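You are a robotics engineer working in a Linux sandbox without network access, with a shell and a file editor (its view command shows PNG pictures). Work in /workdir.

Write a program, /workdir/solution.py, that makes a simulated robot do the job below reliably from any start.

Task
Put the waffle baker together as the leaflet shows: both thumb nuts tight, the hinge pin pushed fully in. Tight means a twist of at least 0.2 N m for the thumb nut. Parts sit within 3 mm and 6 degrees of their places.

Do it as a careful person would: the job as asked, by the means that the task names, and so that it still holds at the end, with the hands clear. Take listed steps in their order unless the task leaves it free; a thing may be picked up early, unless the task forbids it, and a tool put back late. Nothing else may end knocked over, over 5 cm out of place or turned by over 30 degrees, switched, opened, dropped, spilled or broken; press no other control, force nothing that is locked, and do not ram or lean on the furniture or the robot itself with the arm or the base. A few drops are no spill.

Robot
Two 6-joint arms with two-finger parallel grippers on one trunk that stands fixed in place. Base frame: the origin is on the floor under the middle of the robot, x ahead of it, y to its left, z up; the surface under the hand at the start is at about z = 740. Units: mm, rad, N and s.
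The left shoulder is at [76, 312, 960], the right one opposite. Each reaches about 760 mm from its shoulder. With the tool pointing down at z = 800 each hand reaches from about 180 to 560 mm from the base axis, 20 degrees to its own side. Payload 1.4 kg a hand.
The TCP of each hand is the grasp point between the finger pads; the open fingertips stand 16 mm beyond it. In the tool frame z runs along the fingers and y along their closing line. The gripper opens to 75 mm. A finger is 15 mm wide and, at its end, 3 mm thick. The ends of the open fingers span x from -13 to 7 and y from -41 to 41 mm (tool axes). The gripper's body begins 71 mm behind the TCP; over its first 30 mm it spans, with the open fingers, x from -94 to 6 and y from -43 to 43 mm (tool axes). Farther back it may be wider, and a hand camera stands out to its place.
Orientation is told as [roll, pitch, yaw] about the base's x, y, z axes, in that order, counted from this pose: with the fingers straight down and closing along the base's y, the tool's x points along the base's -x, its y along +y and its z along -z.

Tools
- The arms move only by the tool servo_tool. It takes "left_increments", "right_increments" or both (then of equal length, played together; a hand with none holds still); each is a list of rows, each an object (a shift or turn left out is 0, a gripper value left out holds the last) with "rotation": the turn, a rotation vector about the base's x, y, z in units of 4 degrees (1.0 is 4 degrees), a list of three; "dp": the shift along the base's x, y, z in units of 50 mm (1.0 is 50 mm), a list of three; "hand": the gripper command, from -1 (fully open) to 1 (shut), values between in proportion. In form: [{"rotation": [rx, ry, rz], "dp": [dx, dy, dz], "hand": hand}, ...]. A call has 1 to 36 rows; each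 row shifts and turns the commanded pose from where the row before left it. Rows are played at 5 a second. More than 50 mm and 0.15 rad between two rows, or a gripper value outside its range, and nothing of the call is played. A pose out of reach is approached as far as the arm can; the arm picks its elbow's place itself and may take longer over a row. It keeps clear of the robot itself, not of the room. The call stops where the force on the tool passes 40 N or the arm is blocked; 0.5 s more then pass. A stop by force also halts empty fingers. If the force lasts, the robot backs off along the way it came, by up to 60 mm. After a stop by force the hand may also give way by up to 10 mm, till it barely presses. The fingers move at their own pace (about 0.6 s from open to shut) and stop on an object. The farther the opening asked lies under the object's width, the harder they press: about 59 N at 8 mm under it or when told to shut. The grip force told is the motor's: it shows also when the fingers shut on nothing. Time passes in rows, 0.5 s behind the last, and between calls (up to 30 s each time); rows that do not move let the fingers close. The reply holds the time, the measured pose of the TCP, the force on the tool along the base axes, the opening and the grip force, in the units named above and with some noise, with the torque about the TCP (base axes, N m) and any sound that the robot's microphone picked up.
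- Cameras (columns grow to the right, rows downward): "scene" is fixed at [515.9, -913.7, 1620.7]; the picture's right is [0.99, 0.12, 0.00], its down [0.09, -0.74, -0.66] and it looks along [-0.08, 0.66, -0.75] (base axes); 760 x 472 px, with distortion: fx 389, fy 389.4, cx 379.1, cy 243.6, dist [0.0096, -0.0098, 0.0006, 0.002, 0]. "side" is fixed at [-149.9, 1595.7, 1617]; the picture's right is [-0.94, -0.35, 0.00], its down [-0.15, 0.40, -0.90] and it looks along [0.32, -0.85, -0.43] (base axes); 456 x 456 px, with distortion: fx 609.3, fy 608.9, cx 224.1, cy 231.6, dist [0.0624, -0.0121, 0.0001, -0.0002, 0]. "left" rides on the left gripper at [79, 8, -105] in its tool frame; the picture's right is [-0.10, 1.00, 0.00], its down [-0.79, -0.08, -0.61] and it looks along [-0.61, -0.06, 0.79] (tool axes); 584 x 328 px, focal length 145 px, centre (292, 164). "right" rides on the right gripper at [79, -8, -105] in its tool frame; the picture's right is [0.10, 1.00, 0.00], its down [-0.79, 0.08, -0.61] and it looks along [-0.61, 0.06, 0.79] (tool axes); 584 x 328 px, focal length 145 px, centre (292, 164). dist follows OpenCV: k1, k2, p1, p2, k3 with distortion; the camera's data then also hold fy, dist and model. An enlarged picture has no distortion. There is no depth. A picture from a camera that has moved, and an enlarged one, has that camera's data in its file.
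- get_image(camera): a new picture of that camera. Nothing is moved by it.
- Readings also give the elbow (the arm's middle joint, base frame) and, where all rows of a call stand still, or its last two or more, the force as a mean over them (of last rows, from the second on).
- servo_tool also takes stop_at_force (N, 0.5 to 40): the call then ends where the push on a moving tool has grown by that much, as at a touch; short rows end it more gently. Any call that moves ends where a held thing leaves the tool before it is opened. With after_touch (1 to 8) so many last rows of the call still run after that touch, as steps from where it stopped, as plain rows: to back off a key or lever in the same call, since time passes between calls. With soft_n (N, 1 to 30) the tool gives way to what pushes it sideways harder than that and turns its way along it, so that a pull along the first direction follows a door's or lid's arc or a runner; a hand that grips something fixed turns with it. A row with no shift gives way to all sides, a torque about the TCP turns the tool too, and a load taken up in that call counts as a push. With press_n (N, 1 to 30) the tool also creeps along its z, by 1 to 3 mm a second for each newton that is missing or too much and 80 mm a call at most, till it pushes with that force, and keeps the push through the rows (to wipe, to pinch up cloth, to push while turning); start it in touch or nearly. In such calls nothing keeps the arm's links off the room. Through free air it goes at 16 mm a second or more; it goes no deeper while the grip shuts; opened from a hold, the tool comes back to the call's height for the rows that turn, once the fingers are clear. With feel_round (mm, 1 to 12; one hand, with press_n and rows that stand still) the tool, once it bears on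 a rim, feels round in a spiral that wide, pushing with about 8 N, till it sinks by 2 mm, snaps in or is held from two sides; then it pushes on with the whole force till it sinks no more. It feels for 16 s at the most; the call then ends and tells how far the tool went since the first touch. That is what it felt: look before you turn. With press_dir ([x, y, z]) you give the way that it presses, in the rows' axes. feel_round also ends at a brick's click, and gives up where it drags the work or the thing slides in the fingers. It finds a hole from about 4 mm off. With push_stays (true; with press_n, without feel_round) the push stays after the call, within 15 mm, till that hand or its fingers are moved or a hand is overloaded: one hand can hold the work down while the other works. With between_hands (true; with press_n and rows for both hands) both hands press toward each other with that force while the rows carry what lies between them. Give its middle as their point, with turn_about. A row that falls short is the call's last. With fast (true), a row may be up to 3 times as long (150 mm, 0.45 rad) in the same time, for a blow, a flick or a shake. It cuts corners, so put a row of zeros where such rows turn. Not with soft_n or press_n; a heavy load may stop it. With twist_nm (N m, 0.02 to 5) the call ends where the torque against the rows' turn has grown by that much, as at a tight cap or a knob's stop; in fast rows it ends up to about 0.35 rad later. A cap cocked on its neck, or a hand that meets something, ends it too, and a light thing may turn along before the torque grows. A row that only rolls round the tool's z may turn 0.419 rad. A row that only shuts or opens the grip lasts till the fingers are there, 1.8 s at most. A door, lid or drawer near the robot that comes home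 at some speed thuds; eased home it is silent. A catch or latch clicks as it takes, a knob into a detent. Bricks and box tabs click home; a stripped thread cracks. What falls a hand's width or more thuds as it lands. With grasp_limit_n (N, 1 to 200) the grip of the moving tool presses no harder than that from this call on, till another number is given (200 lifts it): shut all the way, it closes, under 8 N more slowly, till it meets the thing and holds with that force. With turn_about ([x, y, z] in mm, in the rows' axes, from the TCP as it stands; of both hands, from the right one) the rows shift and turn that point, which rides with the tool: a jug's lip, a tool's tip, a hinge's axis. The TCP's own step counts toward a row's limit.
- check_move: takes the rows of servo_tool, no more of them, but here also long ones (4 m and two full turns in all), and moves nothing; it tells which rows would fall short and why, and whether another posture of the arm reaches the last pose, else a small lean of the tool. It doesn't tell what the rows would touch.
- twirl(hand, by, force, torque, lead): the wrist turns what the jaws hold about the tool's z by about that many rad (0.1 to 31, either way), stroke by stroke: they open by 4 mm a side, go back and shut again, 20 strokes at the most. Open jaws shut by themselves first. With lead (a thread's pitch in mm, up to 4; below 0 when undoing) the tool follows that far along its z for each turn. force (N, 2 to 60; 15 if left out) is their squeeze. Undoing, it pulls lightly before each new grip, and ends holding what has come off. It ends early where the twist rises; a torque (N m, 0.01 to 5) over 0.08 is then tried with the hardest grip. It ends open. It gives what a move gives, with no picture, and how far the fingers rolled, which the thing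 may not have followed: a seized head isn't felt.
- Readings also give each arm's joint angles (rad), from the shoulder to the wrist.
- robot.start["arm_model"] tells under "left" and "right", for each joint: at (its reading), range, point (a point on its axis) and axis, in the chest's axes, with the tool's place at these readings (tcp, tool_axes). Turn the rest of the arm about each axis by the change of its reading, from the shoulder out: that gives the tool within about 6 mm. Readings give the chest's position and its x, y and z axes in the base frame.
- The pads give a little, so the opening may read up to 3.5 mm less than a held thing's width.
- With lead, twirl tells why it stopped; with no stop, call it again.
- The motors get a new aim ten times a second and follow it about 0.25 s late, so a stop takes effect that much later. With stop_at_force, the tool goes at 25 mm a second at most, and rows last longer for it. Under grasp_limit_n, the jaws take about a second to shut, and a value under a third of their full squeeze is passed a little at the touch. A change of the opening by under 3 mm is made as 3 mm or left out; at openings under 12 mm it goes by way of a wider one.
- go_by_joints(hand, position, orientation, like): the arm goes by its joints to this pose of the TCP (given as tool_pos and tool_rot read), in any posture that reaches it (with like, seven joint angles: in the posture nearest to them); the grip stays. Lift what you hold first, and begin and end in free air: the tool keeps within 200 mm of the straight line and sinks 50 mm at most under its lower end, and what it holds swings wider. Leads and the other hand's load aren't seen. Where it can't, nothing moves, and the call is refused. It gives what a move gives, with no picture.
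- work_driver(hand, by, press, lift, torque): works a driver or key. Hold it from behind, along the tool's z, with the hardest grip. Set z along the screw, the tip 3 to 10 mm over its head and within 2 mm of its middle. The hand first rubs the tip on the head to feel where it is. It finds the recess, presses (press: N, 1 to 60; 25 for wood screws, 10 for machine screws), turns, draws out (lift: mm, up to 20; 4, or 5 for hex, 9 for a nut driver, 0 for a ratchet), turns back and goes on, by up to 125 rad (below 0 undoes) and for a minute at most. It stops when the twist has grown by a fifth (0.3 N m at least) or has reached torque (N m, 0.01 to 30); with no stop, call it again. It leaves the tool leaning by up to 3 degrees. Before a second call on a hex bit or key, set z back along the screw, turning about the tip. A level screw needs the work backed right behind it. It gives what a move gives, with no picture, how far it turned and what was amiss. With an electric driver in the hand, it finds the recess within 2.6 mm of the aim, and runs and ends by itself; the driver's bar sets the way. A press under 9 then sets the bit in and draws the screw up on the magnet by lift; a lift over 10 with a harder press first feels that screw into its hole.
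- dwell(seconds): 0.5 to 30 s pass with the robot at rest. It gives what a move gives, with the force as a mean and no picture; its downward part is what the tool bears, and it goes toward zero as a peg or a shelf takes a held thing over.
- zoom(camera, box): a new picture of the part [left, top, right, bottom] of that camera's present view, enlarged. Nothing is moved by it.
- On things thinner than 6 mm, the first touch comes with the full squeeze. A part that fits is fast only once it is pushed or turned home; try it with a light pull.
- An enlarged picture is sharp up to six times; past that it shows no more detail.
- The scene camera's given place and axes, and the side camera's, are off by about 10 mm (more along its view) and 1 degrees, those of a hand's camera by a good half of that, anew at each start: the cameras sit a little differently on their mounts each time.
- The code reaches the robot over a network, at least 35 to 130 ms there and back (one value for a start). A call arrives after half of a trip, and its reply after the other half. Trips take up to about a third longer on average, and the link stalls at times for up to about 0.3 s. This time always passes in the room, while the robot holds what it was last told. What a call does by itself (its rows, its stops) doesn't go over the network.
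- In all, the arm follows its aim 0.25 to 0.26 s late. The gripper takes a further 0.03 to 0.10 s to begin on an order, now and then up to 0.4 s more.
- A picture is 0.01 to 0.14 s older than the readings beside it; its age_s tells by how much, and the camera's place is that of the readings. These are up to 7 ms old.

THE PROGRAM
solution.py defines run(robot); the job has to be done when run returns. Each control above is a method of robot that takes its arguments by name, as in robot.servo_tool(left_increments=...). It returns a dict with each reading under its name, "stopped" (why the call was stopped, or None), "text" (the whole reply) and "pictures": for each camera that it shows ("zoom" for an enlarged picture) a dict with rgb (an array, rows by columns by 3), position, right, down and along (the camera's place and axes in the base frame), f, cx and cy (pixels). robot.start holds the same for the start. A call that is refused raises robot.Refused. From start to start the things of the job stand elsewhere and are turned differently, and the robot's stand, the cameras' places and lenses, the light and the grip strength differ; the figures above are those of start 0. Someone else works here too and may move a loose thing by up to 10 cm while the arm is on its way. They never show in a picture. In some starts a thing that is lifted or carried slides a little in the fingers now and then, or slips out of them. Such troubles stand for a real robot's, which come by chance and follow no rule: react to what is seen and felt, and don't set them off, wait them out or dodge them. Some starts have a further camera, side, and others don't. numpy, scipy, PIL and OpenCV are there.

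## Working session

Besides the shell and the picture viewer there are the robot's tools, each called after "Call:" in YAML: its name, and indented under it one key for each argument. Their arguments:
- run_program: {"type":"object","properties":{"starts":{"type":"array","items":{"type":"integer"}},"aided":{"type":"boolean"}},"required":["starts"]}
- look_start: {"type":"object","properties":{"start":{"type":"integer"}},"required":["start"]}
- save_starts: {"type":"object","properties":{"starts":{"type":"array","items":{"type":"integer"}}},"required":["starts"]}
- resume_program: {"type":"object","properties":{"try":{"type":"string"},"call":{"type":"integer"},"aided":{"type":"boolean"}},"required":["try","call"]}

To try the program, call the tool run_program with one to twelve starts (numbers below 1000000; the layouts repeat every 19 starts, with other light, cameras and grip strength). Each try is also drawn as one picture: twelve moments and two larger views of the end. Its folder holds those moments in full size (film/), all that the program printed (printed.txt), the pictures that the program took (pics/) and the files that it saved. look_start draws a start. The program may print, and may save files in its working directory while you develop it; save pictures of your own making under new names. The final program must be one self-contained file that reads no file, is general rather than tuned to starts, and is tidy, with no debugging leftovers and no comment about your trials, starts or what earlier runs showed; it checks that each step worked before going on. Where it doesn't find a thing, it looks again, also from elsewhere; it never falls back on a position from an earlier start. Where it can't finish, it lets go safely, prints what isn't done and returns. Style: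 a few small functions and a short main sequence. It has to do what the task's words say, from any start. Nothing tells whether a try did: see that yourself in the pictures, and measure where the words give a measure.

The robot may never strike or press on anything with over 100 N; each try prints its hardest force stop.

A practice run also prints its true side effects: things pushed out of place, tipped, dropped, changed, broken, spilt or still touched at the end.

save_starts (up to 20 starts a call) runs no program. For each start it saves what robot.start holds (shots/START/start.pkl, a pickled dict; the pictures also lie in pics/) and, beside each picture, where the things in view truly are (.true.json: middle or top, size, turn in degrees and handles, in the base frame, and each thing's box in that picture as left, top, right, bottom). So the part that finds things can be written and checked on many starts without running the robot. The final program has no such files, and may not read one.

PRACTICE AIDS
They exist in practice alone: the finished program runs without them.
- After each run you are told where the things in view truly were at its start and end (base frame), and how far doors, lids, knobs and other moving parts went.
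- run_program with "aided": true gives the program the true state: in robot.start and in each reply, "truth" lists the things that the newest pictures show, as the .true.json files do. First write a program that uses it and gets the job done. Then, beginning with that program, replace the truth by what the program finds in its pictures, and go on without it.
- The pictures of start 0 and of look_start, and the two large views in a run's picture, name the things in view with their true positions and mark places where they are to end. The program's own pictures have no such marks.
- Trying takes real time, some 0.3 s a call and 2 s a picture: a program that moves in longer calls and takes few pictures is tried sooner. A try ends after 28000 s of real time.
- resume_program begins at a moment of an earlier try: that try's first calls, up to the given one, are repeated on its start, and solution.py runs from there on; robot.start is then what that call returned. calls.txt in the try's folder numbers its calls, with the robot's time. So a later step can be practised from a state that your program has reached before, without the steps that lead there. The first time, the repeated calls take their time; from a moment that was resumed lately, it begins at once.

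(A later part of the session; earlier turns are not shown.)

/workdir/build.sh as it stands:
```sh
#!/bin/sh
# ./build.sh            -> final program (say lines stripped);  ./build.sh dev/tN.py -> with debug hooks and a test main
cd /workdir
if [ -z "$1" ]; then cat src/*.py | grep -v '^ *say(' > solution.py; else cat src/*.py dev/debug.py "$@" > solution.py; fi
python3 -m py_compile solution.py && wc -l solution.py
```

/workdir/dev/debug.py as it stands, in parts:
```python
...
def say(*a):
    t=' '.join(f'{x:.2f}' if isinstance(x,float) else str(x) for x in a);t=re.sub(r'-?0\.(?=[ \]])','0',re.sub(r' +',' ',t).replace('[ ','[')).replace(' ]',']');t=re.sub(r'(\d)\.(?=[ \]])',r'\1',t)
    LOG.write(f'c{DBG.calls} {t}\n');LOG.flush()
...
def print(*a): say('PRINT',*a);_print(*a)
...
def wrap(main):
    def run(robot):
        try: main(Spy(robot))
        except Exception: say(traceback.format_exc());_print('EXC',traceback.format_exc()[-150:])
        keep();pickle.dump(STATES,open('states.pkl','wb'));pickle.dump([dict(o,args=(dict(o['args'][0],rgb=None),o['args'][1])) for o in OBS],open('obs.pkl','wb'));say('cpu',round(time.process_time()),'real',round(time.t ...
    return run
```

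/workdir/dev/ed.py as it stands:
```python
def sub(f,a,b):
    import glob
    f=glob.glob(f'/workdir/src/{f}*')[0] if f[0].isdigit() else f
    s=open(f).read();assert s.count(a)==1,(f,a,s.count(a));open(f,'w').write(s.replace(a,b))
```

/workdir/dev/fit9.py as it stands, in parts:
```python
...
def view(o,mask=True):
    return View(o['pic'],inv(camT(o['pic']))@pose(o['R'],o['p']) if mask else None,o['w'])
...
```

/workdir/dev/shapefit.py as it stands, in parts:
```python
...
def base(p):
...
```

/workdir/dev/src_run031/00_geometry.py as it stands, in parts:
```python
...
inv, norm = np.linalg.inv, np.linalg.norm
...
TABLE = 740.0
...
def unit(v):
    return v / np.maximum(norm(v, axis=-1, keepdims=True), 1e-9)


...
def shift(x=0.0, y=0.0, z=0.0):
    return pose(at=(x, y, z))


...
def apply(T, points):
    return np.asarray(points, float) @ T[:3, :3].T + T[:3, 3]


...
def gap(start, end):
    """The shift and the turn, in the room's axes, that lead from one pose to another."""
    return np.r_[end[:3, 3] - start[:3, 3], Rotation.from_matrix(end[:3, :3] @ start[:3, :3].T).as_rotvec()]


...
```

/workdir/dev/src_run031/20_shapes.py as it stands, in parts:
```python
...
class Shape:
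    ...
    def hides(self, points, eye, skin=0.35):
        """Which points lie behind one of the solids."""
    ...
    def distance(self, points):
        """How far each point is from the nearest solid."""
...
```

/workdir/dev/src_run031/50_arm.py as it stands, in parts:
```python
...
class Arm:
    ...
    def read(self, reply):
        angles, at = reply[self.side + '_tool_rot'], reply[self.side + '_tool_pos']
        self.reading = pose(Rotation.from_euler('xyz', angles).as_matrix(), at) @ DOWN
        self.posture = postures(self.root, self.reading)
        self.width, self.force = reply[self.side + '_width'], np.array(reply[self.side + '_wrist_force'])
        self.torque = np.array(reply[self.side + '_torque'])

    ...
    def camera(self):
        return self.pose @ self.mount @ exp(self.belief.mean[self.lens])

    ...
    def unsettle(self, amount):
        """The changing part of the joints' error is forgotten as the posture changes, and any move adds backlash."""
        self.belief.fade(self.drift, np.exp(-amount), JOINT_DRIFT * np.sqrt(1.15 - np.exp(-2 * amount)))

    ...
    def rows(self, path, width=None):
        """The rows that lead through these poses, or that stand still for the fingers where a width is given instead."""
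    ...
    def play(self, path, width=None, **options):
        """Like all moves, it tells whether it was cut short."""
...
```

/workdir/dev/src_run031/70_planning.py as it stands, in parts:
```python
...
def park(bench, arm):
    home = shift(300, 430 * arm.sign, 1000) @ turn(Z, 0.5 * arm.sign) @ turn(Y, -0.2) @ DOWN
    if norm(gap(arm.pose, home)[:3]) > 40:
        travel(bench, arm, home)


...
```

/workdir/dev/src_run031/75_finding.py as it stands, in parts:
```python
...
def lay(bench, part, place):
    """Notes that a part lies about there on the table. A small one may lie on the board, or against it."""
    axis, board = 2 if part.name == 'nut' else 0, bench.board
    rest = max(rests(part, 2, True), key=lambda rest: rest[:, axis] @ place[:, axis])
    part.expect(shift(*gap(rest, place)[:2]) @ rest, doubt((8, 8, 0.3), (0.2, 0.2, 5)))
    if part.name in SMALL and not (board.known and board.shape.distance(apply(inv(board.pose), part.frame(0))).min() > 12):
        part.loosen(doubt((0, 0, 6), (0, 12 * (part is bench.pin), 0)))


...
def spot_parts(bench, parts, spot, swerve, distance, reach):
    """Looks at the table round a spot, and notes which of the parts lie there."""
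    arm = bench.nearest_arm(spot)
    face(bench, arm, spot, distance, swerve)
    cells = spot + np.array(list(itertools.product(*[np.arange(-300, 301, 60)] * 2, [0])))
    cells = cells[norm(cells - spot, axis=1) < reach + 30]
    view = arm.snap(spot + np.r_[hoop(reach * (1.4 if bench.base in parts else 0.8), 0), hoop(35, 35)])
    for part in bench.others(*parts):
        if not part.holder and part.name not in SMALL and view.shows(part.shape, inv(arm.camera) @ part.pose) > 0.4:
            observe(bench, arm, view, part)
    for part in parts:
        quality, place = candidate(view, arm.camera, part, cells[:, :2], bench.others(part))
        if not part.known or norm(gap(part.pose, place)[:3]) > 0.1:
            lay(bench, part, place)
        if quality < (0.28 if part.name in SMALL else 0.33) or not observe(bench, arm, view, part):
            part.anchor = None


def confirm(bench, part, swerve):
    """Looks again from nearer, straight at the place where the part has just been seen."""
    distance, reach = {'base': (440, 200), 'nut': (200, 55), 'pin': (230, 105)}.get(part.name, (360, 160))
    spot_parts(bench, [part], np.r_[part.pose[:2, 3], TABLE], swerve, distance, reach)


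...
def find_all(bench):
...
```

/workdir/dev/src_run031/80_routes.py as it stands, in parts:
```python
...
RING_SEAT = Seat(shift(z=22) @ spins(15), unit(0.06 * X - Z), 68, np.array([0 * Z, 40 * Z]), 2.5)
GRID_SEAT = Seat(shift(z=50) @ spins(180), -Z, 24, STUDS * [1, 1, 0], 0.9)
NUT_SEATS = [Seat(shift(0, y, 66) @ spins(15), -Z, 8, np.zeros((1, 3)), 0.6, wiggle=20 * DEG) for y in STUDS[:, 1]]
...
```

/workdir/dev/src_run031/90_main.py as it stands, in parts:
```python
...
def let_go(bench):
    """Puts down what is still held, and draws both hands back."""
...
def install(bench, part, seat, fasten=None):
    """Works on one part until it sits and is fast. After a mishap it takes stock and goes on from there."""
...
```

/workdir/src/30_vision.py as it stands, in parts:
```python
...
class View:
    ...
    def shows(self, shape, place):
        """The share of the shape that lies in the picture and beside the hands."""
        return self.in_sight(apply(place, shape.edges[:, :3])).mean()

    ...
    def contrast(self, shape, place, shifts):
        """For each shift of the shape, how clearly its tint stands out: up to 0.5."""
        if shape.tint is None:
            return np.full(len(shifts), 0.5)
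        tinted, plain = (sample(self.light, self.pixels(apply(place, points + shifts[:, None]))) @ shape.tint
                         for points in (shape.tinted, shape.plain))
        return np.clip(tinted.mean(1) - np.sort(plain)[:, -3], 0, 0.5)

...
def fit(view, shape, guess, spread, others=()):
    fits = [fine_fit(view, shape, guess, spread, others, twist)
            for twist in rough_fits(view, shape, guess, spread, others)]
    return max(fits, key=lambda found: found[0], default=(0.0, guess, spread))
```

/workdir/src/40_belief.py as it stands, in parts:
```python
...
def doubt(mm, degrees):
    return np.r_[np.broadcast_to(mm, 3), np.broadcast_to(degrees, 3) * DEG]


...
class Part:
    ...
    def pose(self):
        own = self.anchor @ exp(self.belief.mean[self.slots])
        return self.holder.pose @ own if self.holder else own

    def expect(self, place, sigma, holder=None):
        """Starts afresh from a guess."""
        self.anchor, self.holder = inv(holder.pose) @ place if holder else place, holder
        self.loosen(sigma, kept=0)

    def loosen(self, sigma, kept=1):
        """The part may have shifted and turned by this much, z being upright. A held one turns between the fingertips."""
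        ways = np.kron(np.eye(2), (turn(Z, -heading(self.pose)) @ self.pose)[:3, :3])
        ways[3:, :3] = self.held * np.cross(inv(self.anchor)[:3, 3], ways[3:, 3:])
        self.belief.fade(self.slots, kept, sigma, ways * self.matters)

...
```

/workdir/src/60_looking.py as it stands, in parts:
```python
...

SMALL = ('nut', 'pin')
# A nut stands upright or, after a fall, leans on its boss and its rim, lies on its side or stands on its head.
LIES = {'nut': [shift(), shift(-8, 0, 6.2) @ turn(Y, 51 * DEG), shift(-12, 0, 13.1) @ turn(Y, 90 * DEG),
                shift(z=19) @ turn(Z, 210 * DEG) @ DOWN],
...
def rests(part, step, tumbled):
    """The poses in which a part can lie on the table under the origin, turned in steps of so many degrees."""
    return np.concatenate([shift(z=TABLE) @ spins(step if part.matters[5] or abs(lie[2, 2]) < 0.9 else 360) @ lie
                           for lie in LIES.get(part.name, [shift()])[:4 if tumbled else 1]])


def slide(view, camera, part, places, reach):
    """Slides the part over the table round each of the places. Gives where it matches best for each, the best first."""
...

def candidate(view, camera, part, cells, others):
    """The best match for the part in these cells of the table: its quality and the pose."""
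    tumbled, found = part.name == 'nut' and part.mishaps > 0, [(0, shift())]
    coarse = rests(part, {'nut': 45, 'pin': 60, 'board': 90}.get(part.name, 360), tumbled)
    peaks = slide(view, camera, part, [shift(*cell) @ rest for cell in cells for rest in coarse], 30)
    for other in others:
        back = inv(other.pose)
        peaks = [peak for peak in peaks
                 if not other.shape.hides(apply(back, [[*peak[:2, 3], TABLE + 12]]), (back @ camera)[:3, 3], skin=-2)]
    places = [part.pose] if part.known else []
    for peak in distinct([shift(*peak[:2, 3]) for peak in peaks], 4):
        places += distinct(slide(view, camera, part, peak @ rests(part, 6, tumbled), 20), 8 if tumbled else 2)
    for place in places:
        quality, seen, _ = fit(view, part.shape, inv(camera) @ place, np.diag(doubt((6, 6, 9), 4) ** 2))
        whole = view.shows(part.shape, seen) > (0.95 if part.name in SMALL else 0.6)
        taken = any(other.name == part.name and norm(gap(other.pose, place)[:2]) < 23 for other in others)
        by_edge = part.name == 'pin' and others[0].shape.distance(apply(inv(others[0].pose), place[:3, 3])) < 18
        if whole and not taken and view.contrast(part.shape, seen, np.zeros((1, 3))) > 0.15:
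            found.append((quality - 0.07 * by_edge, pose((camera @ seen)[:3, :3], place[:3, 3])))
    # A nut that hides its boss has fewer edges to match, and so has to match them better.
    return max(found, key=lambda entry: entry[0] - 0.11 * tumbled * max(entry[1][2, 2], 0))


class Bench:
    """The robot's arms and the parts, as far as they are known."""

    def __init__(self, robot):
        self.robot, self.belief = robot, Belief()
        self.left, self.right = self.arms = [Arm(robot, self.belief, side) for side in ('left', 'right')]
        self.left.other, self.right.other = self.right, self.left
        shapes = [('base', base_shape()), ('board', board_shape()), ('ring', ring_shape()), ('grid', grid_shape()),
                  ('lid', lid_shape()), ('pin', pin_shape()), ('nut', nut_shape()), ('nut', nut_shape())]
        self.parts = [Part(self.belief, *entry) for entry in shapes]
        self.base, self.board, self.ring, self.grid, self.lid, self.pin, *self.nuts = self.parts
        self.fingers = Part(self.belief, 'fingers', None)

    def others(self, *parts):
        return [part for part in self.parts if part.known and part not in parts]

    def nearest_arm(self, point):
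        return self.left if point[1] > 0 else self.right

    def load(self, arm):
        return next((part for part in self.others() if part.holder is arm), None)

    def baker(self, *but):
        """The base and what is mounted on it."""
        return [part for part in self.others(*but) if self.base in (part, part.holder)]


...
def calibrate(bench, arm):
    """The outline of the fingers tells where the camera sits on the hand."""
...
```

```bash
cd /workdir && cat dev/slips.py | head -30; python3 dev/slips.py 2>&1 | tail -50 | cut -c1-150
```

```text
import sys,glob,re,collections
tot=collections.Counter();sl=collections.Counter()
for f in sorted(sum((glob.glob(f'/workdir/runs/{r}*/log.txt') for r in sys.argv[1:]),[])):
    T={int(l.split()[0]):float(l.split()[1]) for l in open(f.replace('log.txt','calls.txt')) if l.split()[0].isdigit()}
    s=''
    for l in open(f):
        w=l.split()
        if len(w)<2: continue
        if w[1]=='ROUTE': name=w[2];lean=w[8]
        if w[1]=='GRIP': c=int(w[0][1:]);s+=f' {name[0]}';tot[name]+=1;wd=w[2]
        if 'left the tool' in l: s+=f'!({lean},w{wd},{T[int(w[0][1:])]-T[c]:.1f}s)';sl[name]+=1
        if '* WIDE' in l: s+='~'
    print(f.split('/')[-2],s)
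print(tot,sl)
Counter() Counter()
```

```bash
cd /workdir && python3 dev/slips.py 027 030 031 2>&1 | tail -50 | cut -c1-150 | sed 's/,w[0-9.]*//g'
```

```text
027_start20  r!(-10,3.3s) r~ g g!(-20,1.5s) g!(-10,3.0s) g g n n l l p p
027_start21  r~ g n n n l p p
027_start22  r g!(-40,3.7s) g~ n~ n l l~ p p~~~~
027_start23  r g!(-40,1.3s) g n~ n!(-45,5.0s)
027_start24  r g n n l p p~~~
027_start25  r g~ n n!(-35,1.2s) n l!(-10,3.5s) l l p p
027_start26  r g~~~~~ n n l!(-15,1.3s) l l!(-35,2.0s) l p p
027_start27  r~~ g~ n n l l p p
027_start28  r g!(-20,3.0s) g n n l p p
027_start32  r g!(-10,4.2s) g g n~~~~ n l!(-20,1.3s) l l~~~ p~~ p~~~~~~~
027_start35  r g g~ n!(15,2.0s)
027_start37  r!(-10,3.1s) r~ g n n l p p p!(-5,3.2s) p
030_start23  r~ g n n!(-45,3.6s) n n l p p
030_start29  r g n n n l~ p p p p p~~~~~~~~~~~~~
030_start30  r g n~ n~ l p~ p~~~~
030_start33  r g n~ n l l p p
030_start34  r g~~ n n!(-35,237.5s)
030_start35  r~ g!(-20,3.3s) g~ g n n!(-20,1.3s) n n l l p~~ p
030_start36  r g n n l l p p~~~
030_start38  r g~~ n n n~ l p p~~ p~~~~
030_start40  r~ g n
030_start44  r g n~ n~ l~ l~~ p p p p p p p p p~~~~~~~~~~~~~ p p~~~~~~~~ p p
030_start47  r g~ n~ n l p p~~~ p~
030_start50  r!(-20,3.0s) r~ g!(-40,15.6s) g n!(-15,2.7s) n n l p
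031_start29  r g n n l p p
031_start30  r!(-20,3.1s) r g!(-30,3.4s) g!(-30,4.2s) g n n l p~ p
031_start31  r g n n l p~ p
031_start33  r g n n n l~~~~ l p p~~~ p~ p~
031_start34  r g n n l p p
031_start39  r~ g g g n n n l l p~ p
031_start40  r g~ n n n!(-30,1.3s) n~ l p p
031_start44  r~ g n~ n l!(-10,3.7s) l~ l p p
031_start47  r g n n l~ p p
031_start50  r g~ n!(-15,2.8s) n n l p p
Counter({'nut': 80, 'pin': 79, 'grid': 51, 'lid': 48, 'ring': 38}) Counter({'grid': 10, 'nut': 9, 'lid': 5, 'ring': 4, 'pin': 1})
```

```bash
cd /workdir && cat dev/t10.py; sed -n 1,158p src/20_shapes.py
```

```text
# practice main: drops a nut on purpose, then recovers it and stands it on a stud
def main(robot):
    b=Bench(robot)
    for arm in b.arms: park(b,arm);calibrate(b,arm)
    find_all(b)
    rng=np.random.default_rng(int(abs(b.base.pose[1,3])*100))
    for nut,seat in zip(b.nuts,NUT_SEATS):
        try:
            r=nut.route=Route(b,nut,seat);G=GRASPS['nut'][0];ok=np.array([abs(np.arccos(-t[2,2])/DEG-45)<6 and t[2,0]<0 for t in G.tools])
            C=np.array([r.lying(a,G.tools[ok],G,nut.pose[None])[0] for a in b.arms]);r.arm=b.arms[C.min(1).argmin()];r.grasp=G.tools[ok][C.min(0).argmin()]
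            if C.min()>3: raise Trouble('no test grasp')
            take(b,r.arm,nut,G,r.grasp);lift(b,r.arm,nut,seat)
            P,c=free_places(b,nut);P=P[(P[:,0,3]>340)&(P[:,1,3]>b.base.pose[1,3]+100)]
            want=shift(z=30)@P[:,None]@spins(30)@turn(Y,rng.choice([55,85,85,110])*DEG)
            hold=inv(nut.pose)@r.arm.pose;spin=turn(Z,-np.arctan2(-hold[0,1],hold[1,1]))
            T=np.concatenate([(want@f@spin@hold).reshape(-1,4,4) for f in spins(180)]);C=strain(b,r.arm,T,nut,42)+rng.random(len(T))*.3
            if C.min()>3: raise Trouble('no test pose')
            travel(b,r.arm,T[C.argmin()]);say('DROP',e6(nut.pose));release(b,r.arm)
        except Trouble as e: say('T',e)
        nut.mishaps=1;let_go(b);take_stock(b,nut,seat);say('LIES',nut.known and e6(nut.pose))
        try: install(b,nut,seat)
        except Trouble as e: print(e)
    let_go(b)
run=wrap(main)


# ---------------------------------------------------------------- shapes

class Shape:
    """Edge points to look for, and solids that hide things and stand in the way.

    Its tint, a mix of red, green and blue, is stronger at the tinted points than at the plain ones.
    """

    def __init__(self, tint=None, tinted=None, plain=None):
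        self.edges, self.boxes, self.rods = np.zeros((0, 10)), [], []
        self.tint, self.tinted, self.plain = tint, tinted, plain

    def edge(self, points, along, radius=0, outward=(0, 0, 0)):
        """With a radius, the points lie on the axis of a round bar, or of a rounded corner that faces outward."""
        along, outward = (unit(np.broadcast_to(v, points.shape)) for v in (along, outward))
        for side in (radius, -radius) if radius else (0,):
            self.edges = np.r_[self.edges, np.c_[points, along, outward, np.full(len(points), side)]]

    def line(self, start, end, count, *rounding):
        way = np.subtract(end, start)
        self.edge(start + np.outer(0.05 + 0.9 * (np.arange(count) + 0.5) / max(count, 1), way), way, *rounding)

    def circle(self, centre, radius, count, axis=2):
        angle = 2 * np.pi * (np.arange(count)[:, None] + 0.5) / max(count, 1)
        u, v = np.eye(3)[axis - 2], np.eye(3)[axis - 1]
        self.edge(centre + radius * (np.cos(angle) * u + np.sin(angle) * v), np.cos(angle) * v - np.sin(angle) * u)

    def box(self, low, high, counts=(0, 0, 0), radius=0):
        self.boxes.append((np.add(low, 0.3 * radius), np.add(high, -0.3 * radius)))
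        self.wires(np.add(low, radius), np.add(high, -radius), counts, radius)

    def wires(self, low, high, counts, radius=0):
        for corner in sorted(set(itertools.product(*zip(low, high)))):
            for axis in np.flatnonzero(np.equal(corner, low)):
                along = np.arange(3) == axis
                self.line(corner, np.where(along, high, corner), counts[axis],
                          radius, np.where(np.equal(corner, low), -1, 1) * ~along)

    def rod(self, start, length, radius, counts=(0, 0, 0), axis=2, bore=0):
        """A cylinder or tube; counts are the edge points along it, round its start and round its end."""
        end = start + length * np.eye(3)[axis]
        self.rods.append((np.array(start, float), length, radius, axis, bore))
        self.line(start, end, counts[0], radius)
        for centre, count in ((start, counts[1]), (end, counts[2])):
            self.circle(centre, radius, count, axis)
            self.circle(centre, bore, count if bore else 0, axis)

    def outline(self, eye):
        points, along, outward, radius = np.split(self.edges, (3, 6, 9), 1)
        aside = np.sign(radius) * unit(np.cross(along, points - eye))
        real = (aside * outward).sum(1) >= 0.7 * norm(outward, axis=1) * norm(aside, axis=1)
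        return (points + abs(radius) * aside)[real], along[real]

    def hides(self, points, eye, skin=0.35):
        """Which points lie behind one of the solids."""
        rays = eye - points + 1e-6
        hidden = np.zeros(len(points), bool)
        for low, high in self.boxes:
            a, b = (low + skin - points) / rays, (high - skin - points) / rays
            hidden |= np.maximum(np.minimum(a, b).max(1), 0) < np.minimum(np.maximum(a, b).min(1), 1)
        for start, length, radius, axis, bore in self.rods:
            a, b = (start[axis] + [[skin], [length - skin]] - points[:, axis]) / rays[:, axis]
            origin, ray = np.delete(points - start, axis, 1), np.delete(rays, axis, 1)
            square = (ray * ray).sum(1)
            nearest = -(origin * ray).sum(1) / square
            miss = (origin * origin).sum(1) / square - nearest ** 2
            outer, inner = (np.sqrt(np.maximum(r * r / square - miss, 0)) for r in (radius - skin, bore and bore + skin))
            enter = np.maximum(np.maximum(np.minimum(a, b), 0), nearest - outer)
            leave = np.minimum(np.minimum(np.maximum(a, b), 1), nearest + outer)
            hidden |= (enter < leave) & ((enter < nearest - inner) | (leave > nearest + inner))
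        return hidden

    def distance(self, points):
        """How far each point is from the nearest solid."""
        beyond = [np.maximum(low - points, points - high) for low, high in self.boxes]
        for start, length, radius, axis, bore in self.rods:
            out, up = norm(np.delete(points - start, axis, -1), axis=-1), points[..., axis] - start[axis]
            beyond.append(np.stack([np.maximum(out - radius, bore - out if bore else -radius),
                                    np.maximum(-up, up - length)], -1))
        return np.min([norm(np.maximum(d, 0), axis=-1) + np.minimum(d.max(-1), 0) for d in beyond], 0)


# The baker's frame: origin on the table under the heater, x toward the hinge, y toward the post with the blind hole.
STUDS = np.array([[0, 100.0, 74], [0, -100, 74]])
HINGE = np.array([97.2, -26.9, 78.3])
PIN_TIP = np.array([67.0, 0, 0])
DARK, RED, GOLD = np.array([[-1, 0, 0], [1, -1, 0], [0, 1, -1]], np.float32)


def hoop(radius, z, count=12):
    angle = np.arange(count) * 2 * np.pi / count
    return np.c_[radius * np.cos(angle), radius * np.sin(angle), np.full(count, z)]


def base_shape():
    shape = Shape(RED, hoop(105, 22) * [0.15, 1, 1] - 125 * X, hoop(35, 50))
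    shape.box((-150, -118, 4), (118, 118, 22), (30, 30, 0), 5.5)
    shape.rod((0, 0, 22), 24, 50, (4, 30, 50))
    shape.rod((0, 0, 46), 4, 46, (0, 0, 50))
    for y in STUDS[:, 1]:
        shape.rod((0, y, 22), 28, 8, (6, 0, 16))
        shape.rod((0, y, 50), 24, 2.9, (8, 0, 0))
        shape.circle((0, y, 74), 2.3, 6)
    shape.box((89.5, -26.9, 22), (110.1, -17.2, 89), (5, 3, 10))
    shape.box((89.5, 17.2, 22), (110.1, 33.6, 89), (5, 4, 10))
    for y in (-26.9, -17.2, 17.2):
        shape.circle((HINGE[0], y, HINGE[2]), 4.7, 10, axis=1)
    return shape


def ring_shape():
    shape = Shape()
    shape.rod((0, 0, 0), 20, 87, (3, 0, 70), bore=84)
    shape.rod((0, 0, 0), 3, 85, bore=51.1)
    shape.rod((0, 0, 0), 11, 54.1, (0, 0, 50), bore=51.1)
    for radius, z in ((87, 0), (84, 3), (51.1, 0)):
        shape.circle((0, 0, z), radius, 50)
    return shape


def grid_shape():
    shape = Shape(DARK, hoop(55, 12, 20), hoop(100, 0))
    shape.rod((0, 0, 0), 18, 70, (3, 0, 70), bore=66)
    shape.rod((0, 0, 0), 8, 70, (0, 50, 0))
    for low, high, hole in ((69, 113, 100), (-113, -69, -100)):
        shape.box((-12.9, low, 0), (12.9, high, 9.7), (8, 10, 2))
        shape.circle((0, hole, 9.7), 3.9, 16)
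    shape.wires((-1.7, -65, 14.5), (1.7, 65, 14.5), (0, 16, 0))
    shape.wires((-65, -1.7, 14.5), (65, 1.7, 14.5), (16, 0, 0))
    for x, y in itertools.product((-57, -42, -27, -12, 12, 27, 42, 57), repeat=2):
        if np.hypot(x, y) < 59:
            shape.wires((x - 3.7, y - 3.7, 14), (x + 3.7, y + 3.7, 14), (1, 1, 0))
    return shape


def lid_shape():
    shape = Shape(DARK, hoop(5, 56, 6), hoop(55, 28))
    shape.rod((0, 0, 0), 21, 75, (3, 70, 70))
    shape.rod((0, 0, 21), 7, 60)
    shape.rod((0, 0, 28), 7, 40)
    shape.box((71, -15.9, 5.5), (107.3, 15.9, 24.6), (12, 10, 4))
    for y in (-15.9, 15.9):
        shape.circle((97, y, 15), 4.7, 10, axis=1)
    shape.box((-40.3, -9.3, 47), (49.2, 9.3, 61), (24, 6, 3), 2)
    return shape


def nut_shape():
    shape = Shape(GOLD, hoop(10, 11), np.r_[hoop(34, 17, 5), -hoop(34, 17, 5), [38 * Z, -38 * Z]] + 11 * Z)
    shape.rod((0, 0, 6.3), 12.7, 13.1, (7, 30, 30))
    shape.rod((0, 0, 0), 6.3, 8, (3, 16, 0))
    for z in (0, 19):
        shape.circle((0, 0, z), 3.1, 10)
    return shape
```

```bash
cd /workdir && cat > /tmp/e.py <<'E'
exec(open('/workdir/dev/ed.py').read())
s=open('/workdir/src/60_looking.py').read()
a,b=s.index('def candidate('),s.index('class Bench')
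s=s[:a]+'''def level(bench, part, spot):
    """How far over the table a loose part lies at this spot: a small one may have fallen onto the baker."""
    if part.name not in SMALL or not part.mishaps:
        return 0
    x, y, _ = apply(inv(bench.base.pose), spot)
    return ON_GRID if np.hypot(x, y) < 68 else ON_PLATE * (abs(x + 16) < 134 and abs(y) < 118)


def berths(bench, part, eye, peak):
    """Where a part can be, without being hidden, that seems to lie at this peak on the table."""
    middle = np.r_[peak[:2, 3], TABLE + 12]
    for height in (0, ON_PLATE, ON_GRID):
        spot = middle + (eye - middle) * height / (eye - middle)[2]
        if level(bench, part, spot) == height and not any(
                other.shape.hides(*np.split(apply(inv(other.pose), [spot, eye]), 2), skin=-2) for other in bench.others(part)):
            yield shift(*spot[:2], height)


def candidate(bench, view, camera, part, cells):
    """The best match for the part in these cells of the table: its quality and the pose."""
    tumbled, found = part.name == 'nut' and part.mishaps > 0, [(0, shift())]
    coarse = rests(part, {'nut': 45, 'pin': 60, 'board': 90}.get(part.name, 360), tumbled)
    peaks = slide(view, camera, part, [shift(*cell) @ rest for cell in cells for rest in coarse], 30)
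    places = [part.pose] if part.known else []
    for berth in distinct((berth for peak in peaks for berth in berths(bench, part, camera[:3, 3], peak)), 4):
        places += distinct(slide(view, camera, part, berth @ rests(part, 6, tumbled), 20), 8 if tumbled else 2)
    for place in places:
        quality, seen, _ = fit(view, part.shape, inv(camera) @ place, np.diag(doubt((6, 6, 9), 4) ** 2))
        whole = view.shows(part.shape, seen) > (0.95 if part.name in SMALL else 0.6)
        taken = any(other.name == part.name and norm(np.cross(gap(other.pose, place)[:3], unit(gap(camera, place)[:3]))) < 20
                    for other in bench.others(part))
        by_edge = part is bench.pin and bench.base.shape.distance(apply(inv(bench.base.pose), place[:3, 3])) < 18
        if whole and not taken and view.contrast(part.shape, seen, np.zeros((1, 3))) > 0.15:
            found.append((quality - 0.07 * by_edge, pose((camera @ seen)[:3, :3], place[:3, 3])))
    # A nut that hides its boss has fewer edges to match, and so has to match them better.
    return max(found, key=lambda entry: entry[0] - 0.11 * tumbled * max(entry[1][2, 2], 0))


'''+s[b:]
open('/workdir/src/60_looking.py','w').write(s)
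sub('60','''SMALL = ('nut', 'pin')
''','''SMALL = ('nut', 'pin')
ON_PLATE, ON_GRID = 22, 64
''')
sub('75','''    """Notes that a part lies about there on the table. A small one may lie on the board, or against it."""
    axis, board = 2 if part.name == 'nut' else 0, bench.board
    rest = max(rests(part, 2, True), key=lambda rest: rest[:, axis] @ place[:, axis])
    part.expect(shift(*gap(rest, place)[:2]) @ rest, doubt((8, 8, 0.3), (0.2, 0.2, 5)))
    if part.name''','''    """Notes that a part lies about there. A small one may lie on the board, or against it, or askew on the baker."""
    axis, board, height = 2 if part.name == 'nut' else 0, bench.board, level(bench, part, place[:3, 3])
    rest = max(rests(part, 2, True), key=lambda rest: rest[:, axis] @ place[:, axis])
    part.expect(shift(*gap(rest, place)[:2], height) @ rest, doubt((8, 8, 0.3), (0.2, 0.2, 5)))
    if height:
        part.loosen(doubt((0, 0, 3), 6))
    elif part.name''')
sub('75','candidate(view, arm.camera, part, cells[:, :2], bench.others(part))','candidate(bench, view, arm.camera, part, cells[:, :2])')
sub('75','''    spot_parts(bench, [part], np.r_[part.pose[:2, 3], TABLE], swerve, distance, reach)
''','''    spot_parts(bench, [part], np.r_[part.pose[:2, 3], TABLE + level(bench, part, part.pose[:3, 3])], swerve, distance, reach)
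''')
E
python3 /tmp/e.py; cat > dev/t11.py <<'E'

# practice main: lets each nut go over the baker on its way, then recovers it
_travel=travel;DROPS=[]
def travel(b,arm,target,width=None):
    p=b.load(arm)
    if p and p.name=='nut' and p not in DROPS and target[2,3]>TABLE+85 and arm is b.left:
        DROPS.append(p);rng=np.random.default_rng(int(abs(b.base.pose[1,3])*100)+len(DROPS))
        y=rng.uniform(-70,110) if len(DROPS)==1 else 60;play=arm.play
        def dropping(path,width=None,**k):
            hold=inv(arm.pose)@p.pose;ys=[(inv(b.base.pose)@t@hold)[:3,3] for t in path];i=int(np.argmin([abs(v[1]-y) for v in ys]));say('DROP',ys[i])
            r=arm.rows(path[:i+1]);r[-1]=dict(r[-1],hand=0.1);r+=arm.rows(path[i+1:])
            for j in range(0,len(r),36): arm.reply=arm.robot.servo_tool(left_increments=r[j:j+36]);arm.read(arm.reply);arm.unsettle(1)
            if arm.reply['stopped']: arm.aim=arm.reading
            play([0]);return True
        arm.play=dropping
        try: _travel(b,arm,target,width)
        finally: del arm.play
    else: _travel(b,arm,target,width)
def main(robot):
    b=Bench(robot)
    for arm in b.arms: park(b,arm);calibrate(b,arm)
    find_all(b);install(b,b.ring,RING_SEAT);install(b,b.grid,GRID_SEAT)
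    for nut,seat in zip(b.nuts[::-1],NUT_SEATS[::-1]):
        try: install(b,nut,seat)
        except Trouble as e: print(e)
    let_go(b)
run=wrap(main)
E
./build.sh dev/t11.py
```

```text
1530 solution.py
```

Call:
run_program:
  starts: [29,30,34,47,24,28]
  aided: true

```text
start 29: the program ran to its end; ended at 469 s after 343 calls; force stops 0; side effects: none; picture: runs/032_start29/film.png
truly, at the start (base frame, mm): waffle baker base middle [490.0, -80.0, 784.0], turned -94.0 degrees; drip ring middle [492.0, 148.0, 750.0], turned -96.0 degrees; waffle grid middle [384.0, -556.0, 749.0], turned -29.0 degrees; waffle baker lid middle [461.0, -330.0, 770.0], turned -79.0 degrees; hinge pin middle [401.0, 420.0, 753.0], turned 11.0 degrees; thumb nut middle [289.0, 97.0, 749.0], turned 177.0 degrees; thumb nut middle [644.0, 124.0, 749.0], turned -162.0 degrees; small parts board middle [432.0, 360.0, 748.0], turned -106.0 degrees; letter l tile middle [347.0, -787.0, 775.0], turned -95.0 degrees; letter f tile middle [417.0, -793.0, 775.0], turned -95.0 degrees; letter l tile middle [342.0, -843.0, 775.0], turned -95.0 degrees; letter a tile middle [487.0, -800.0, 775.0], turned -95.0 degrees; letter h tile middle [412.0, -849.0, 775.0], turned -95.0 degrees
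truly, at the end (base frame, mm): waffle baker base middle [490.0, -80.0, 784.0], turned -94.0 degrees; drip ring middle [507.0, -81.0, 772.0], turned -71.0 degrees; waffle grid middle [505.0, -81.0, 799.0], turned 86.0 degrees; waffle baker lid middle [461.0, -330.0, 770.0], turned -79.0 degrees; hinge pin middle [401.0, 420.0, 753.0], turned 11.0 degrees; thumb nut middle [498.0, -181.0, 815.0], turned 130.0 degrees; thumb nut middle [513.0, 18.0, 815.0], turned -49.0 degrees; small parts board middle [432.0, 360.0, 748.0], turned -106.0 degrees; letter l tile middle [347.0, -787.0, 775.0], turned -95.0 degrees; letter f tile middle [417.0, -793.0, 775.0], turned -95.0 degrees
Mishap: the left hand was stopped on its way.
Mishap: the nut has slipped.
solution.py:1403: UserWarning: Gimbal lock detected. Setting third angle to zero since it is not possible to uniquely determine all angles.
  carry(bench, part, seat)

start 30: the program ran to its end; ended at 605 s after 397 calls; force stops 0; side effects: none; picture: runs/032_start30/film.png
truly, at the start (base frame, mm): waffle baker base middle [503.0, 35.0, 784.0], turned -89.0 degrees; drip ring middle [421.0, 274.0, 750.0], turned -78.0 degrees; waffle grid middle [452.0, -448.0, 749.0], turned 72.0 degrees; waffle baker lid middle [486.0, -211.0, 770.0], turned -88.0 degrees; hinge pin middle [266.0, 541.0, 747.0], turned -42.0 degrees; thumb nut middle [363.0, 554.0, 757.0], turned -105.0 degrees; thumb nut middle [624.0, 502.0, 749.0], turned -80.0 degrees; small parts board middle [358.0, 488.0, 748.0], turned -84.0 degrees; letter l tile middle [443.0, -675.0, 775.0], turned -89.0 degrees; letter f tile middle [513.0, -674.0, 775.0], turned -89.0 degrees; letter l tile middle [443.0, -731.0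, 775.0], turned -89.0 degrees; letter h tile middle [513.0, -730.0, 775.0], turned -89.0 degrees; letter a tile middle [583.0, -673.0, 775.0], turned -89.0 degrees; tile holder middle [513.0, -730.0, 749.0], turned -89.0 degrees; letter m tile middle [444.0, -787.0, 775.0], turned -89.0 degrees
truly, at the end (base frame, mm): waffle baker base middle [503.0, 35.0, 784.0], turned -89.0 degrees; drip ring middle [519.0, 35.0, 772.0], turned -170.0 degrees; waffle grid middle [520.0, 35.0, 799.0], turned 91.0 degrees; waffle baker lid middle [486.0, -211.0, 770.0], turned -88.0 degrees; hinge pin middle [266.0, 541.0, 747.0], turned -42.0 degrees; thumb nut middle [517.0, 135.0, 815.0], turned 174.0 degrees; thumb nut middle [521.0, -65.0, 815.0], turned -123.0 degrees; small parts board middle [358.0, 488.0, 748.0], turned -84.0 degrees; letter l tile middle [443.0, -675.0, 775.0], turned -89.0 degrees; letter f tile middle [513.0, -674.0, 775.0], turned -89.0 degrees; letter l tile middle [443.0, -731.0, 775.0], turned -89.0 degrees; letter h tile middle [513.0, -730.0, 775.0], turned -89.0 degrees; letter a tile middle [583.0, -673.0, 775.0], turned -89.0 degrees; letter m tile middle [444.0, -787.0, 775.0], turned -89.0 degrees
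Mishap: the nut is not where it was.
Mishap: the left hand was stopped on its way.
Mishap: the left hand was stopped on its way.

start 34: the program ran to its end; ended at 844 s after 380 calls; force stops 0; side effects: none; picture: runs/032_start34/film.png
truly, at the start (base frame, mm): waffle baker base middle [590.0, -26.0, 784.0], turned -87.0 degrees; drip ring middle [534.0, 213.0, 750.0], turned -92.0 degrees; waffle grid middle [428.0, -488.0, 749.0], turned -126.0 degrees; waffle baker lid middle [563.0, -266.0, 770.0], turned -93.0 degrees; hinge pin middle [539.0, 347.0, 747.0], turned -137.0 degrees; thumb nut middle [651.0, 504.0, 749.0], turned -135.0 degrees; thumb nut middle [410.0, 34.0, 749.0], turned 138.0 degrees; small parts board middle [450.0, 403.0, 748.0], turned -91.0 degrees; letter l tile middle [458.0, -747.0, 775.0], turned -92.0 degrees; letter l tile middle [457.0, -803.0, 775.0], turned -92.0 degrees; letter f tile middle [528.0, -749.0, 775.0], turned -92.0 degrees
truly, at the end (base frame, mm): waffle baker base middle [590.0, -26.0, 784.0], turned -87.0 degrees; drip ring middle [607.0, -25.0, 772.0], turned -89.0 degrees; waffle grid middle [607.0, -26.0, 799.0], turned -87.0 degrees; waffle baker lid middle [563.0, -266.0, 770.0], turned -93.0 degrees; hinge pin middle [539.0, 347.0, 747.0], turned -137.0 degrees; thumb nut middle [727.0, 404.0, 753.0], turned 126.0 degrees; thumb nut middle [612.0, -125.0, 815.0], turned 161.0 degrees; small parts board middle [450.0, 403.0, 748.0], turned -91.0 degrees; letter l tile middle [458.0, -747.0, 775.0], turned -92.0 degrees
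Mishap: the ring is not where it was.
Mishap: the left hand was stopped on its way.
Mishap: the nut is out of reach.
Mishap: the nut is out of reach.
Mishap: the nut is out of reach.
Mishap: the nut is out of reach.
Mishap: the nut is out of reach.
Mishap: the nut is out of reach.
Mishap: the nut is out of reach.
Mishap: the nut is out of reach.
Mishap: the nut is out of reach.
Mishap: the nut is out of reach.
Mishap: the nut is out of reach.
Mishap: the nut is out of reach.
Mishap: the nut is out of reach.
the nut could not be fitted

start 47: the program ran to its end; ended at 675 s after 410 calls; force stops 0; side effects: none; picture: runs/032_start47/film.png
truly, at the start (base frame, mm): waffle baker base middle [507.0, -142.0, 784.0], turned -105.0 degrees; drip ring middle [511.0, 97.0, 750.0], turned -96.0 degrees; waffle grid middle [504.0, -613.0, 749.0], turned 171.0 degrees; waffle baker lid middle [418.0, -377.0, 770.0], turned -92.0 degrees; hinge pin middle [517.0, 337.0, 747.0], turned -34.0 degrees; thumb nut middle [649.0, 171.0, 749.0], turned -88.0 degrees; thumb nut middle [274.0, 53.0, 749.0], turned -130.0 degrees; small parts board middle [433.0, 320.0, 748.0], turned -91.0 degrees; letter l tile middle [353.0, -853.0, 775.0], turned -96.0 degrees
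truly, at the end (base frame, mm): waffle baker base middle [507.0, -142.0, 784.0], turned -105.0 degrees; drip ring middle [522.0, -146.0, 772.0], turned -112.0 degrees; waffle grid middle [521.0, -146.0, 799.0], turned -105.0 degrees; waffle baker lid middle [418.0, -377.0, 770.0], turned -92.0 degrees; hinge pin middle [517.0, 337.0, 747.0], turned -34.0 degrees; thumb nut middle [547.0, -50.0, 815.0], turned -140.0 degrees; thumb nut middle [497.0, -243.0, 815.0], turned -82.0 degrees; small parts board middle [433.0, 320.0, 748.0], turned -91.0 degrees
Mishap: the ring is not where it was.
Mishap: the nut has slipped.
Mishap: the left hand was stopped on its way.
solution.py:1403: UserWarning: Gimbal lock detected. Setting third angle to zero since it is not possible to uniquely determine all angles.
  carry(bench, part, seat)
Mishap: the left hand was stopped on its way.

start 24: the program ran to its end; ended at 274 s after 254 calls; force stops 0; side effects: none; picture: runs/032_start24/film.png
truly, at the start (base frame, mm): waffle baker base middle [507.0, -148.0, 784.0], turned -97.0 degrees; drip ring middle [532.0, 79.0, 750.0], turned -99.0 degrees; waffle grid middle [363.0, -572.0, 749.0], turned -169.0 degrees; waffle baker lid middle [478.0, -359.0, 770.0], turned -97.0 degrees; hinge pin middle [601.0, 252.0, 747.0], turned -92.0 degrees; thumb nut middle [320.0, 114.0, 749.0], turned 23.0 degrees; thumb nut middle [347.0, 181.0, 749.0], turned 8.0 degrees; small parts board middle [504.0, 290.0, 748.0], turned -96.0 degrees; letter l tile middle [356.0, -855.0, 775.0], turned -96.0 degrees
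truly, at the end (base frame, mm): waffle baker base middle [507.0, -148.0, 784.0], turned -97.0 degrees; drip ring middle [523.0, -150.0, 772.0], turned -168.0 degrees; waffle grid middle [523.0, -151.0, 799.0], turned -97.0 degrees; waffle baker lid middle [478.0, -359.0, 770.0], turned -97.0 degrees; hinge pin middle [601.0, 252.0, 747.0], turned -92.0 degrees; thumb nut middle [511.0, -249.0, 815.0], turned -35.0 degrees; thumb nut middle [535.0, -50.0, 815.0], turned -24.0 degrees; small parts board middle [504.0, 290.0, 748.0], turned -96.0 degrees

start 28: the program ran to its end; ended at 770 s after 388 calls; force stops 0; side effects: none; picture: runs/032_start28/film.png
truly, at the start (base frame, mm): waffle baker base middle [507.0, -142.0, 784.0], turned -105.0 degrees; drip ring middle [511.0, 97.0, 750.0], turned -96.0 degrees; waffle grid middle [504.0, -613.0, 749.0], turned 171.0 degrees; waffle baker lid middle [418.0, -377.0, 770.0], turned -92.0 degrees; hinge pin middle [517.0, 337.0, 747.0], turned -34.0 degrees; thumb nut middle [649.0, 171.0, 749.0], turned -88.0 degrees; thumb nut middle [274.0, 53.0, 749.0], turned -130.0 degrees; small parts board middle [433.0, 320.0, 748.0], turned -91.0 degrees
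truly, at the end (base frame, mm): waffle baker base middle [507.0, -142.0, 784.0], turned -105.0 degrees; drip ring middle [523.0, -146.0, 772.0], turned -156.0 degrees; waffle grid middle [522.0, -146.0, 799.0], turned -105.0 degrees; waffle baker lid middle [418.0, -377.0, 770.0], turned -92.0 degrees; hinge pin middle [517.0, 337.0, 747.0], turned -34.0 degrees; thumb nut middle [537.0, -71.0, 815.0], turned 72.0 degrees; thumb nut middle [497.0, -243.0, 815.0], turned 145.0 degrees; small parts board middle [433.0, 320.0, 748.0], turned -91.0 degrees
Mishap: the left hand was stopped on its way.
Mishap: the nut is not where it was.
Mishap: the nut is not where it was.
Mishap: the nut is not where it was.
Mishap: the nut is not where it was.
Mishap: the nut is not where it was.
Mishap: the nut is not where it was.
Mishap: the nut is not where it was.
Mishap: the nut is not where it was.
Mishap: the nut is not where it was.
Mishap: the nut is not where it was.
Mishap: the nut is not where it was.
Mishap: the nut is not where it was.
Mishap: the nut is not where it was.
the nut could not be fitted
```

```bash
cd /workdir && for s in 29 30 34 47 28; do echo "== $s"; awk '/DROP/{print; n=0} /PRINT|ROUTE nut/{if(m++<9)print} / nut (WIDE )?q/&&n<3&&seen{n++;print} /DROP/{seen=1}' runs/032_start$s/log.txt | sed 's/inn \[[^]]*\] //; s/PRINT Mishap: //' | cut -c1-125; done; grep -B3 -A9 'ring is not' runs/032_start34/log.txt | grep -v TEXT | cut -c1-140
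```

```text
== 29
c145 ROUTE nut right [-2.2 -3.9 22.4 0 -20 60]
c203 ROUTE nut left [-4.9 1.3 21.8 0 -40 -15]
c217 DROP [1.7 98.5 113.1]
c219 the left hand was stopped on its way.
c227 o115 l nut q0.07 n73 at [1 100.8 96.8 -0.2 -0.7 -14.4] err [-35.2 -7.1 75.4] tilt 180
c227 o115 l nut q0.00 n0 at [0 -100.3 66.2 -0.1 -0.5 -43.5] err [13.6 -1.6 0.7] tilt 0
c229 o116 l nut q0.17 n73 at [1 100.8 96.8 -0.2 -0.7 -14.4] err [-35.5 -6.9 75.4] tilt 180
c237 ROUTE nut left [-4.8 0 22.5 0 -25 0]
c252 the nut has slipped.
c267 ROUTE nut left [-6.1 0 0.9 180 50 0]
c288 ROUTE nut left [-15 0 11.1 0 -70 0]
== 30
c162 ROUTE nut left [-4.5 -1.2 22.1 0 -35 15]
c165 the nut is not where it was.
c174 ROUTE nut left [-3.3 -3.3 22.1 0 -35 45]
c187 DROP [74.8 59.8 114.3]
c189 the left hand was stopped on its way.
c197 o96 r nut q0.13 n73 at [2.5 -98.9 96.1 0.4 0 -89.9] err [-68 -178.4 74.9] tilt 0
c199 o97 r nut q0.17 n70 at [2.5 -98.9 96.1 0.4 0 -89.9] err [-67.3 -178.1 74.9] tilt 0
c202 o98 l nut q0.18 n75 at [2.5 -98.9 96.1 0.4 0 -89.9] err [-67.3 -178.1 74.9] tilt 0
c220 ROUTE nut left [-2.3 4.1 22.1 0 -35 -60]
c283 ROUTE nut left [-3.2 -3.2 22.4 0 -20 45]
c297 DROP [0.5 99.1 93.8]
c299 the left hand was stopped on its way.
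c306 o146 l nut q0.16 n70 at [-3.4 97.7 96 0.3 -0.5 -59.6] err [-33.4 -51.4 92.6] tilt 90
c306 o146 l nut q0.00 n0 at [0 -100.1 66 0 -0.2 9] err [6.2 9.8 0.7] tilt 0
c308 o147 l nut q0.26 n70 at [-3.4 97.7 96 0.3 -0.5 -59.6] err [-33.7 -51.7 92.7] tilt 90
c324 ROUTE nut left [-12.5 0 9.4 180 -80 180]
c344 ROUTE nut left [-4.5 0 22.4 0 -20 0]
== 34
c55 the ring is not where it was.
c162 ROUTE nut right [-4.7 0 22.1 0 -35 0]
c211 ROUTE nut left [-4.9 -1.3 21.8 0 -40 15]
c225 DROP [1.9 99.2 95.6]
c227 the left hand was stopped on its way.
c235 o111 l nut q0.11 n75 at [-1.3 101.3 95.3 -0.1 -0.2 -30] err [-2.3 201 29.9] tilt 0
c235 o111 l nut q0.00 n0 at [-0.3 -100.4 66.1 -0.3 0 20.1] err [11.2 -0.3 0.8] tilt 0
c237 o112 l nut q0.14 n74 at [-1.3 101.3 95.3 -0.1 -0.2 -30] err [-2.5 201.1 29.9] tilt 0
c257 the nut is out of reach.
c267 the nut is out of reach.
c277 the nut is out of reach.
c287 the nut is out of reach.
c297 the nut is out of reach.
== 47
c52 the ring is not where it was.
c166 ROUTE nut right [1 -3.9 22.3 0 -15 105]
c178 the nut has slipped.
c188 ROUTE nut left [-12.5 0 14.6 0 80 180]
c209 ROUTE nut right [2.6 0 22.1 0 5 180]
c257 ROUTE nut left [-4.5 1.2 22.1 0 -35 -15]
c271 DROP [-0.6 97.3 95.8]
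c273 the left hand was stopped on its way.
c280 o128 r nut q0.03 n71 at [-7.9 99.2 95.5 0.1 -0.4 0.2] err [35 195.1 29.9] tilt 0
c280 o128 r nut q0.00 n0 at [0.2 -100.5 66.3 0.1 -0.4 -84.8] err [-6.2 -0.1 0.6] tilt 0
c282 o129 r nut q0.10 n62 at [-7.9 99.2 95.5 0.1 -0.4 0.2] err [36.2 195.2 29.9] tilt 0
c313 ROUTE nut left [-13.5 0 11.5 -180 80 0]
c326 the left hand was stopped on its way.
== 28
c153 ROUTE nut right [1 -3.9 22.3 0 -15 105]
c200 ROUTE nut left [-4.5 1.2 22.1 0 -35 -15]
c214 DROP [2.2 99.7 95.4]
c216 the left hand was stopped on its way.
c223 o110 r nut q0.03 n71 at [-5.9 97.7 91.8 0.1 0 0] err [-1.6 19.6 26.4] tilt 150
c223 o110 r nut q0.00 n0 at [-0.3 -100 66.1 -0.3 0 -70.2] err [-6.5 -1.3 0.3] tilt 0
c225 o111 r nut q0.19 n70 at [-5.9 97.7 91.8 0.1 0 0] err [-1.7 19.3 26.4] tilt 150
c228 ROUTE nut right [0 -4.8 22.5 0 -25 90]
c231 the nut is not where it was.
c241 ROUTE nut right [0 -4.8 22.5 0 -25 90]
c244 the nut is not where it was.
c254 ROUTE nut right [0 -4.5 22.4 0 -20 90]
c257 the nut is not where it was.
c49 ROUTE ring left [-26.8 -81.3 21.3 0 -40 -15]
c51 o24 l ring WIDE q0.54 n313 inn [38.2 10 -0.5 -0.1 0.2 0] at [-22.7 250.7 -0.2 -0.1 0.4 -3.5] err [-14 -9.9 -0.1] tilt 0
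c55 o25 l ring q0.11 n304 inn [5.5 0 7.1 0.1 -1.2 0.1] at [-22.7 250.7 -0.2 -0.1 0.4 -3.5] err [-47 -19.9 -0.1] tilt 0
c55 PRINT Mishap: the ring is not where it was.
c60 o26 r base q0.55 n445 inn [2.4 -1.1 3.5 0.1 -0.2 -0.2] at [616.7 -27.9 740.1 0 0.1 3.4] err [10.8 -2.8 0.6] tilt 0
c63 o27 l ring q0.54 n309 inn [3.9 -1.2 -0.8 0.1 0.2 0] at [30.8 269.4 0 0 0 -3.4] err [7.6 0.9 0] tilt 0
c65 o28 l ring q0.59 n318 inn [-0.8 -0.4 1.8 0.2 -0.2 0] at [31.4 266.3 0 0 0 -3.4] err [8.4 -2.1 0] tilt 0
c65 ROUTE ring left [-26.8 81.3 21.3 0 -40 15]
c67 o29 l ring q0.58 n315 inn [2.6 0.8 0.1 -0.1 0.1 0.1] at [33 266.7 0 0 -0.1 -3.4] err [9.9 -1.6 0] tilt 0
c71 o30 l ring q0.57 n304 inn [0.6 0.3 0.6 0 0 0.1] at [33.1 266.8 0 0 0 -3.4] err [10.1 -1.5 0] tilt 0
c75 DOWN [-1.4 -1.1 -0.5 0 -0.2 -0.2] [-0.7 0.4 1]
c76 GRIP 2.70 [-0.7 -0.4 -0.3 -0.1 -0.3 -0.1] [-2.4 0.2 1]
c78 o31 l ring* q0.57 n265 inn [0.1 -0.6 -0.5 -0.2 0.1 0] at [28 268 19.3 -0.1 1.1 -3.4] err [10.1 -1.6 0.3] tilt 1
```

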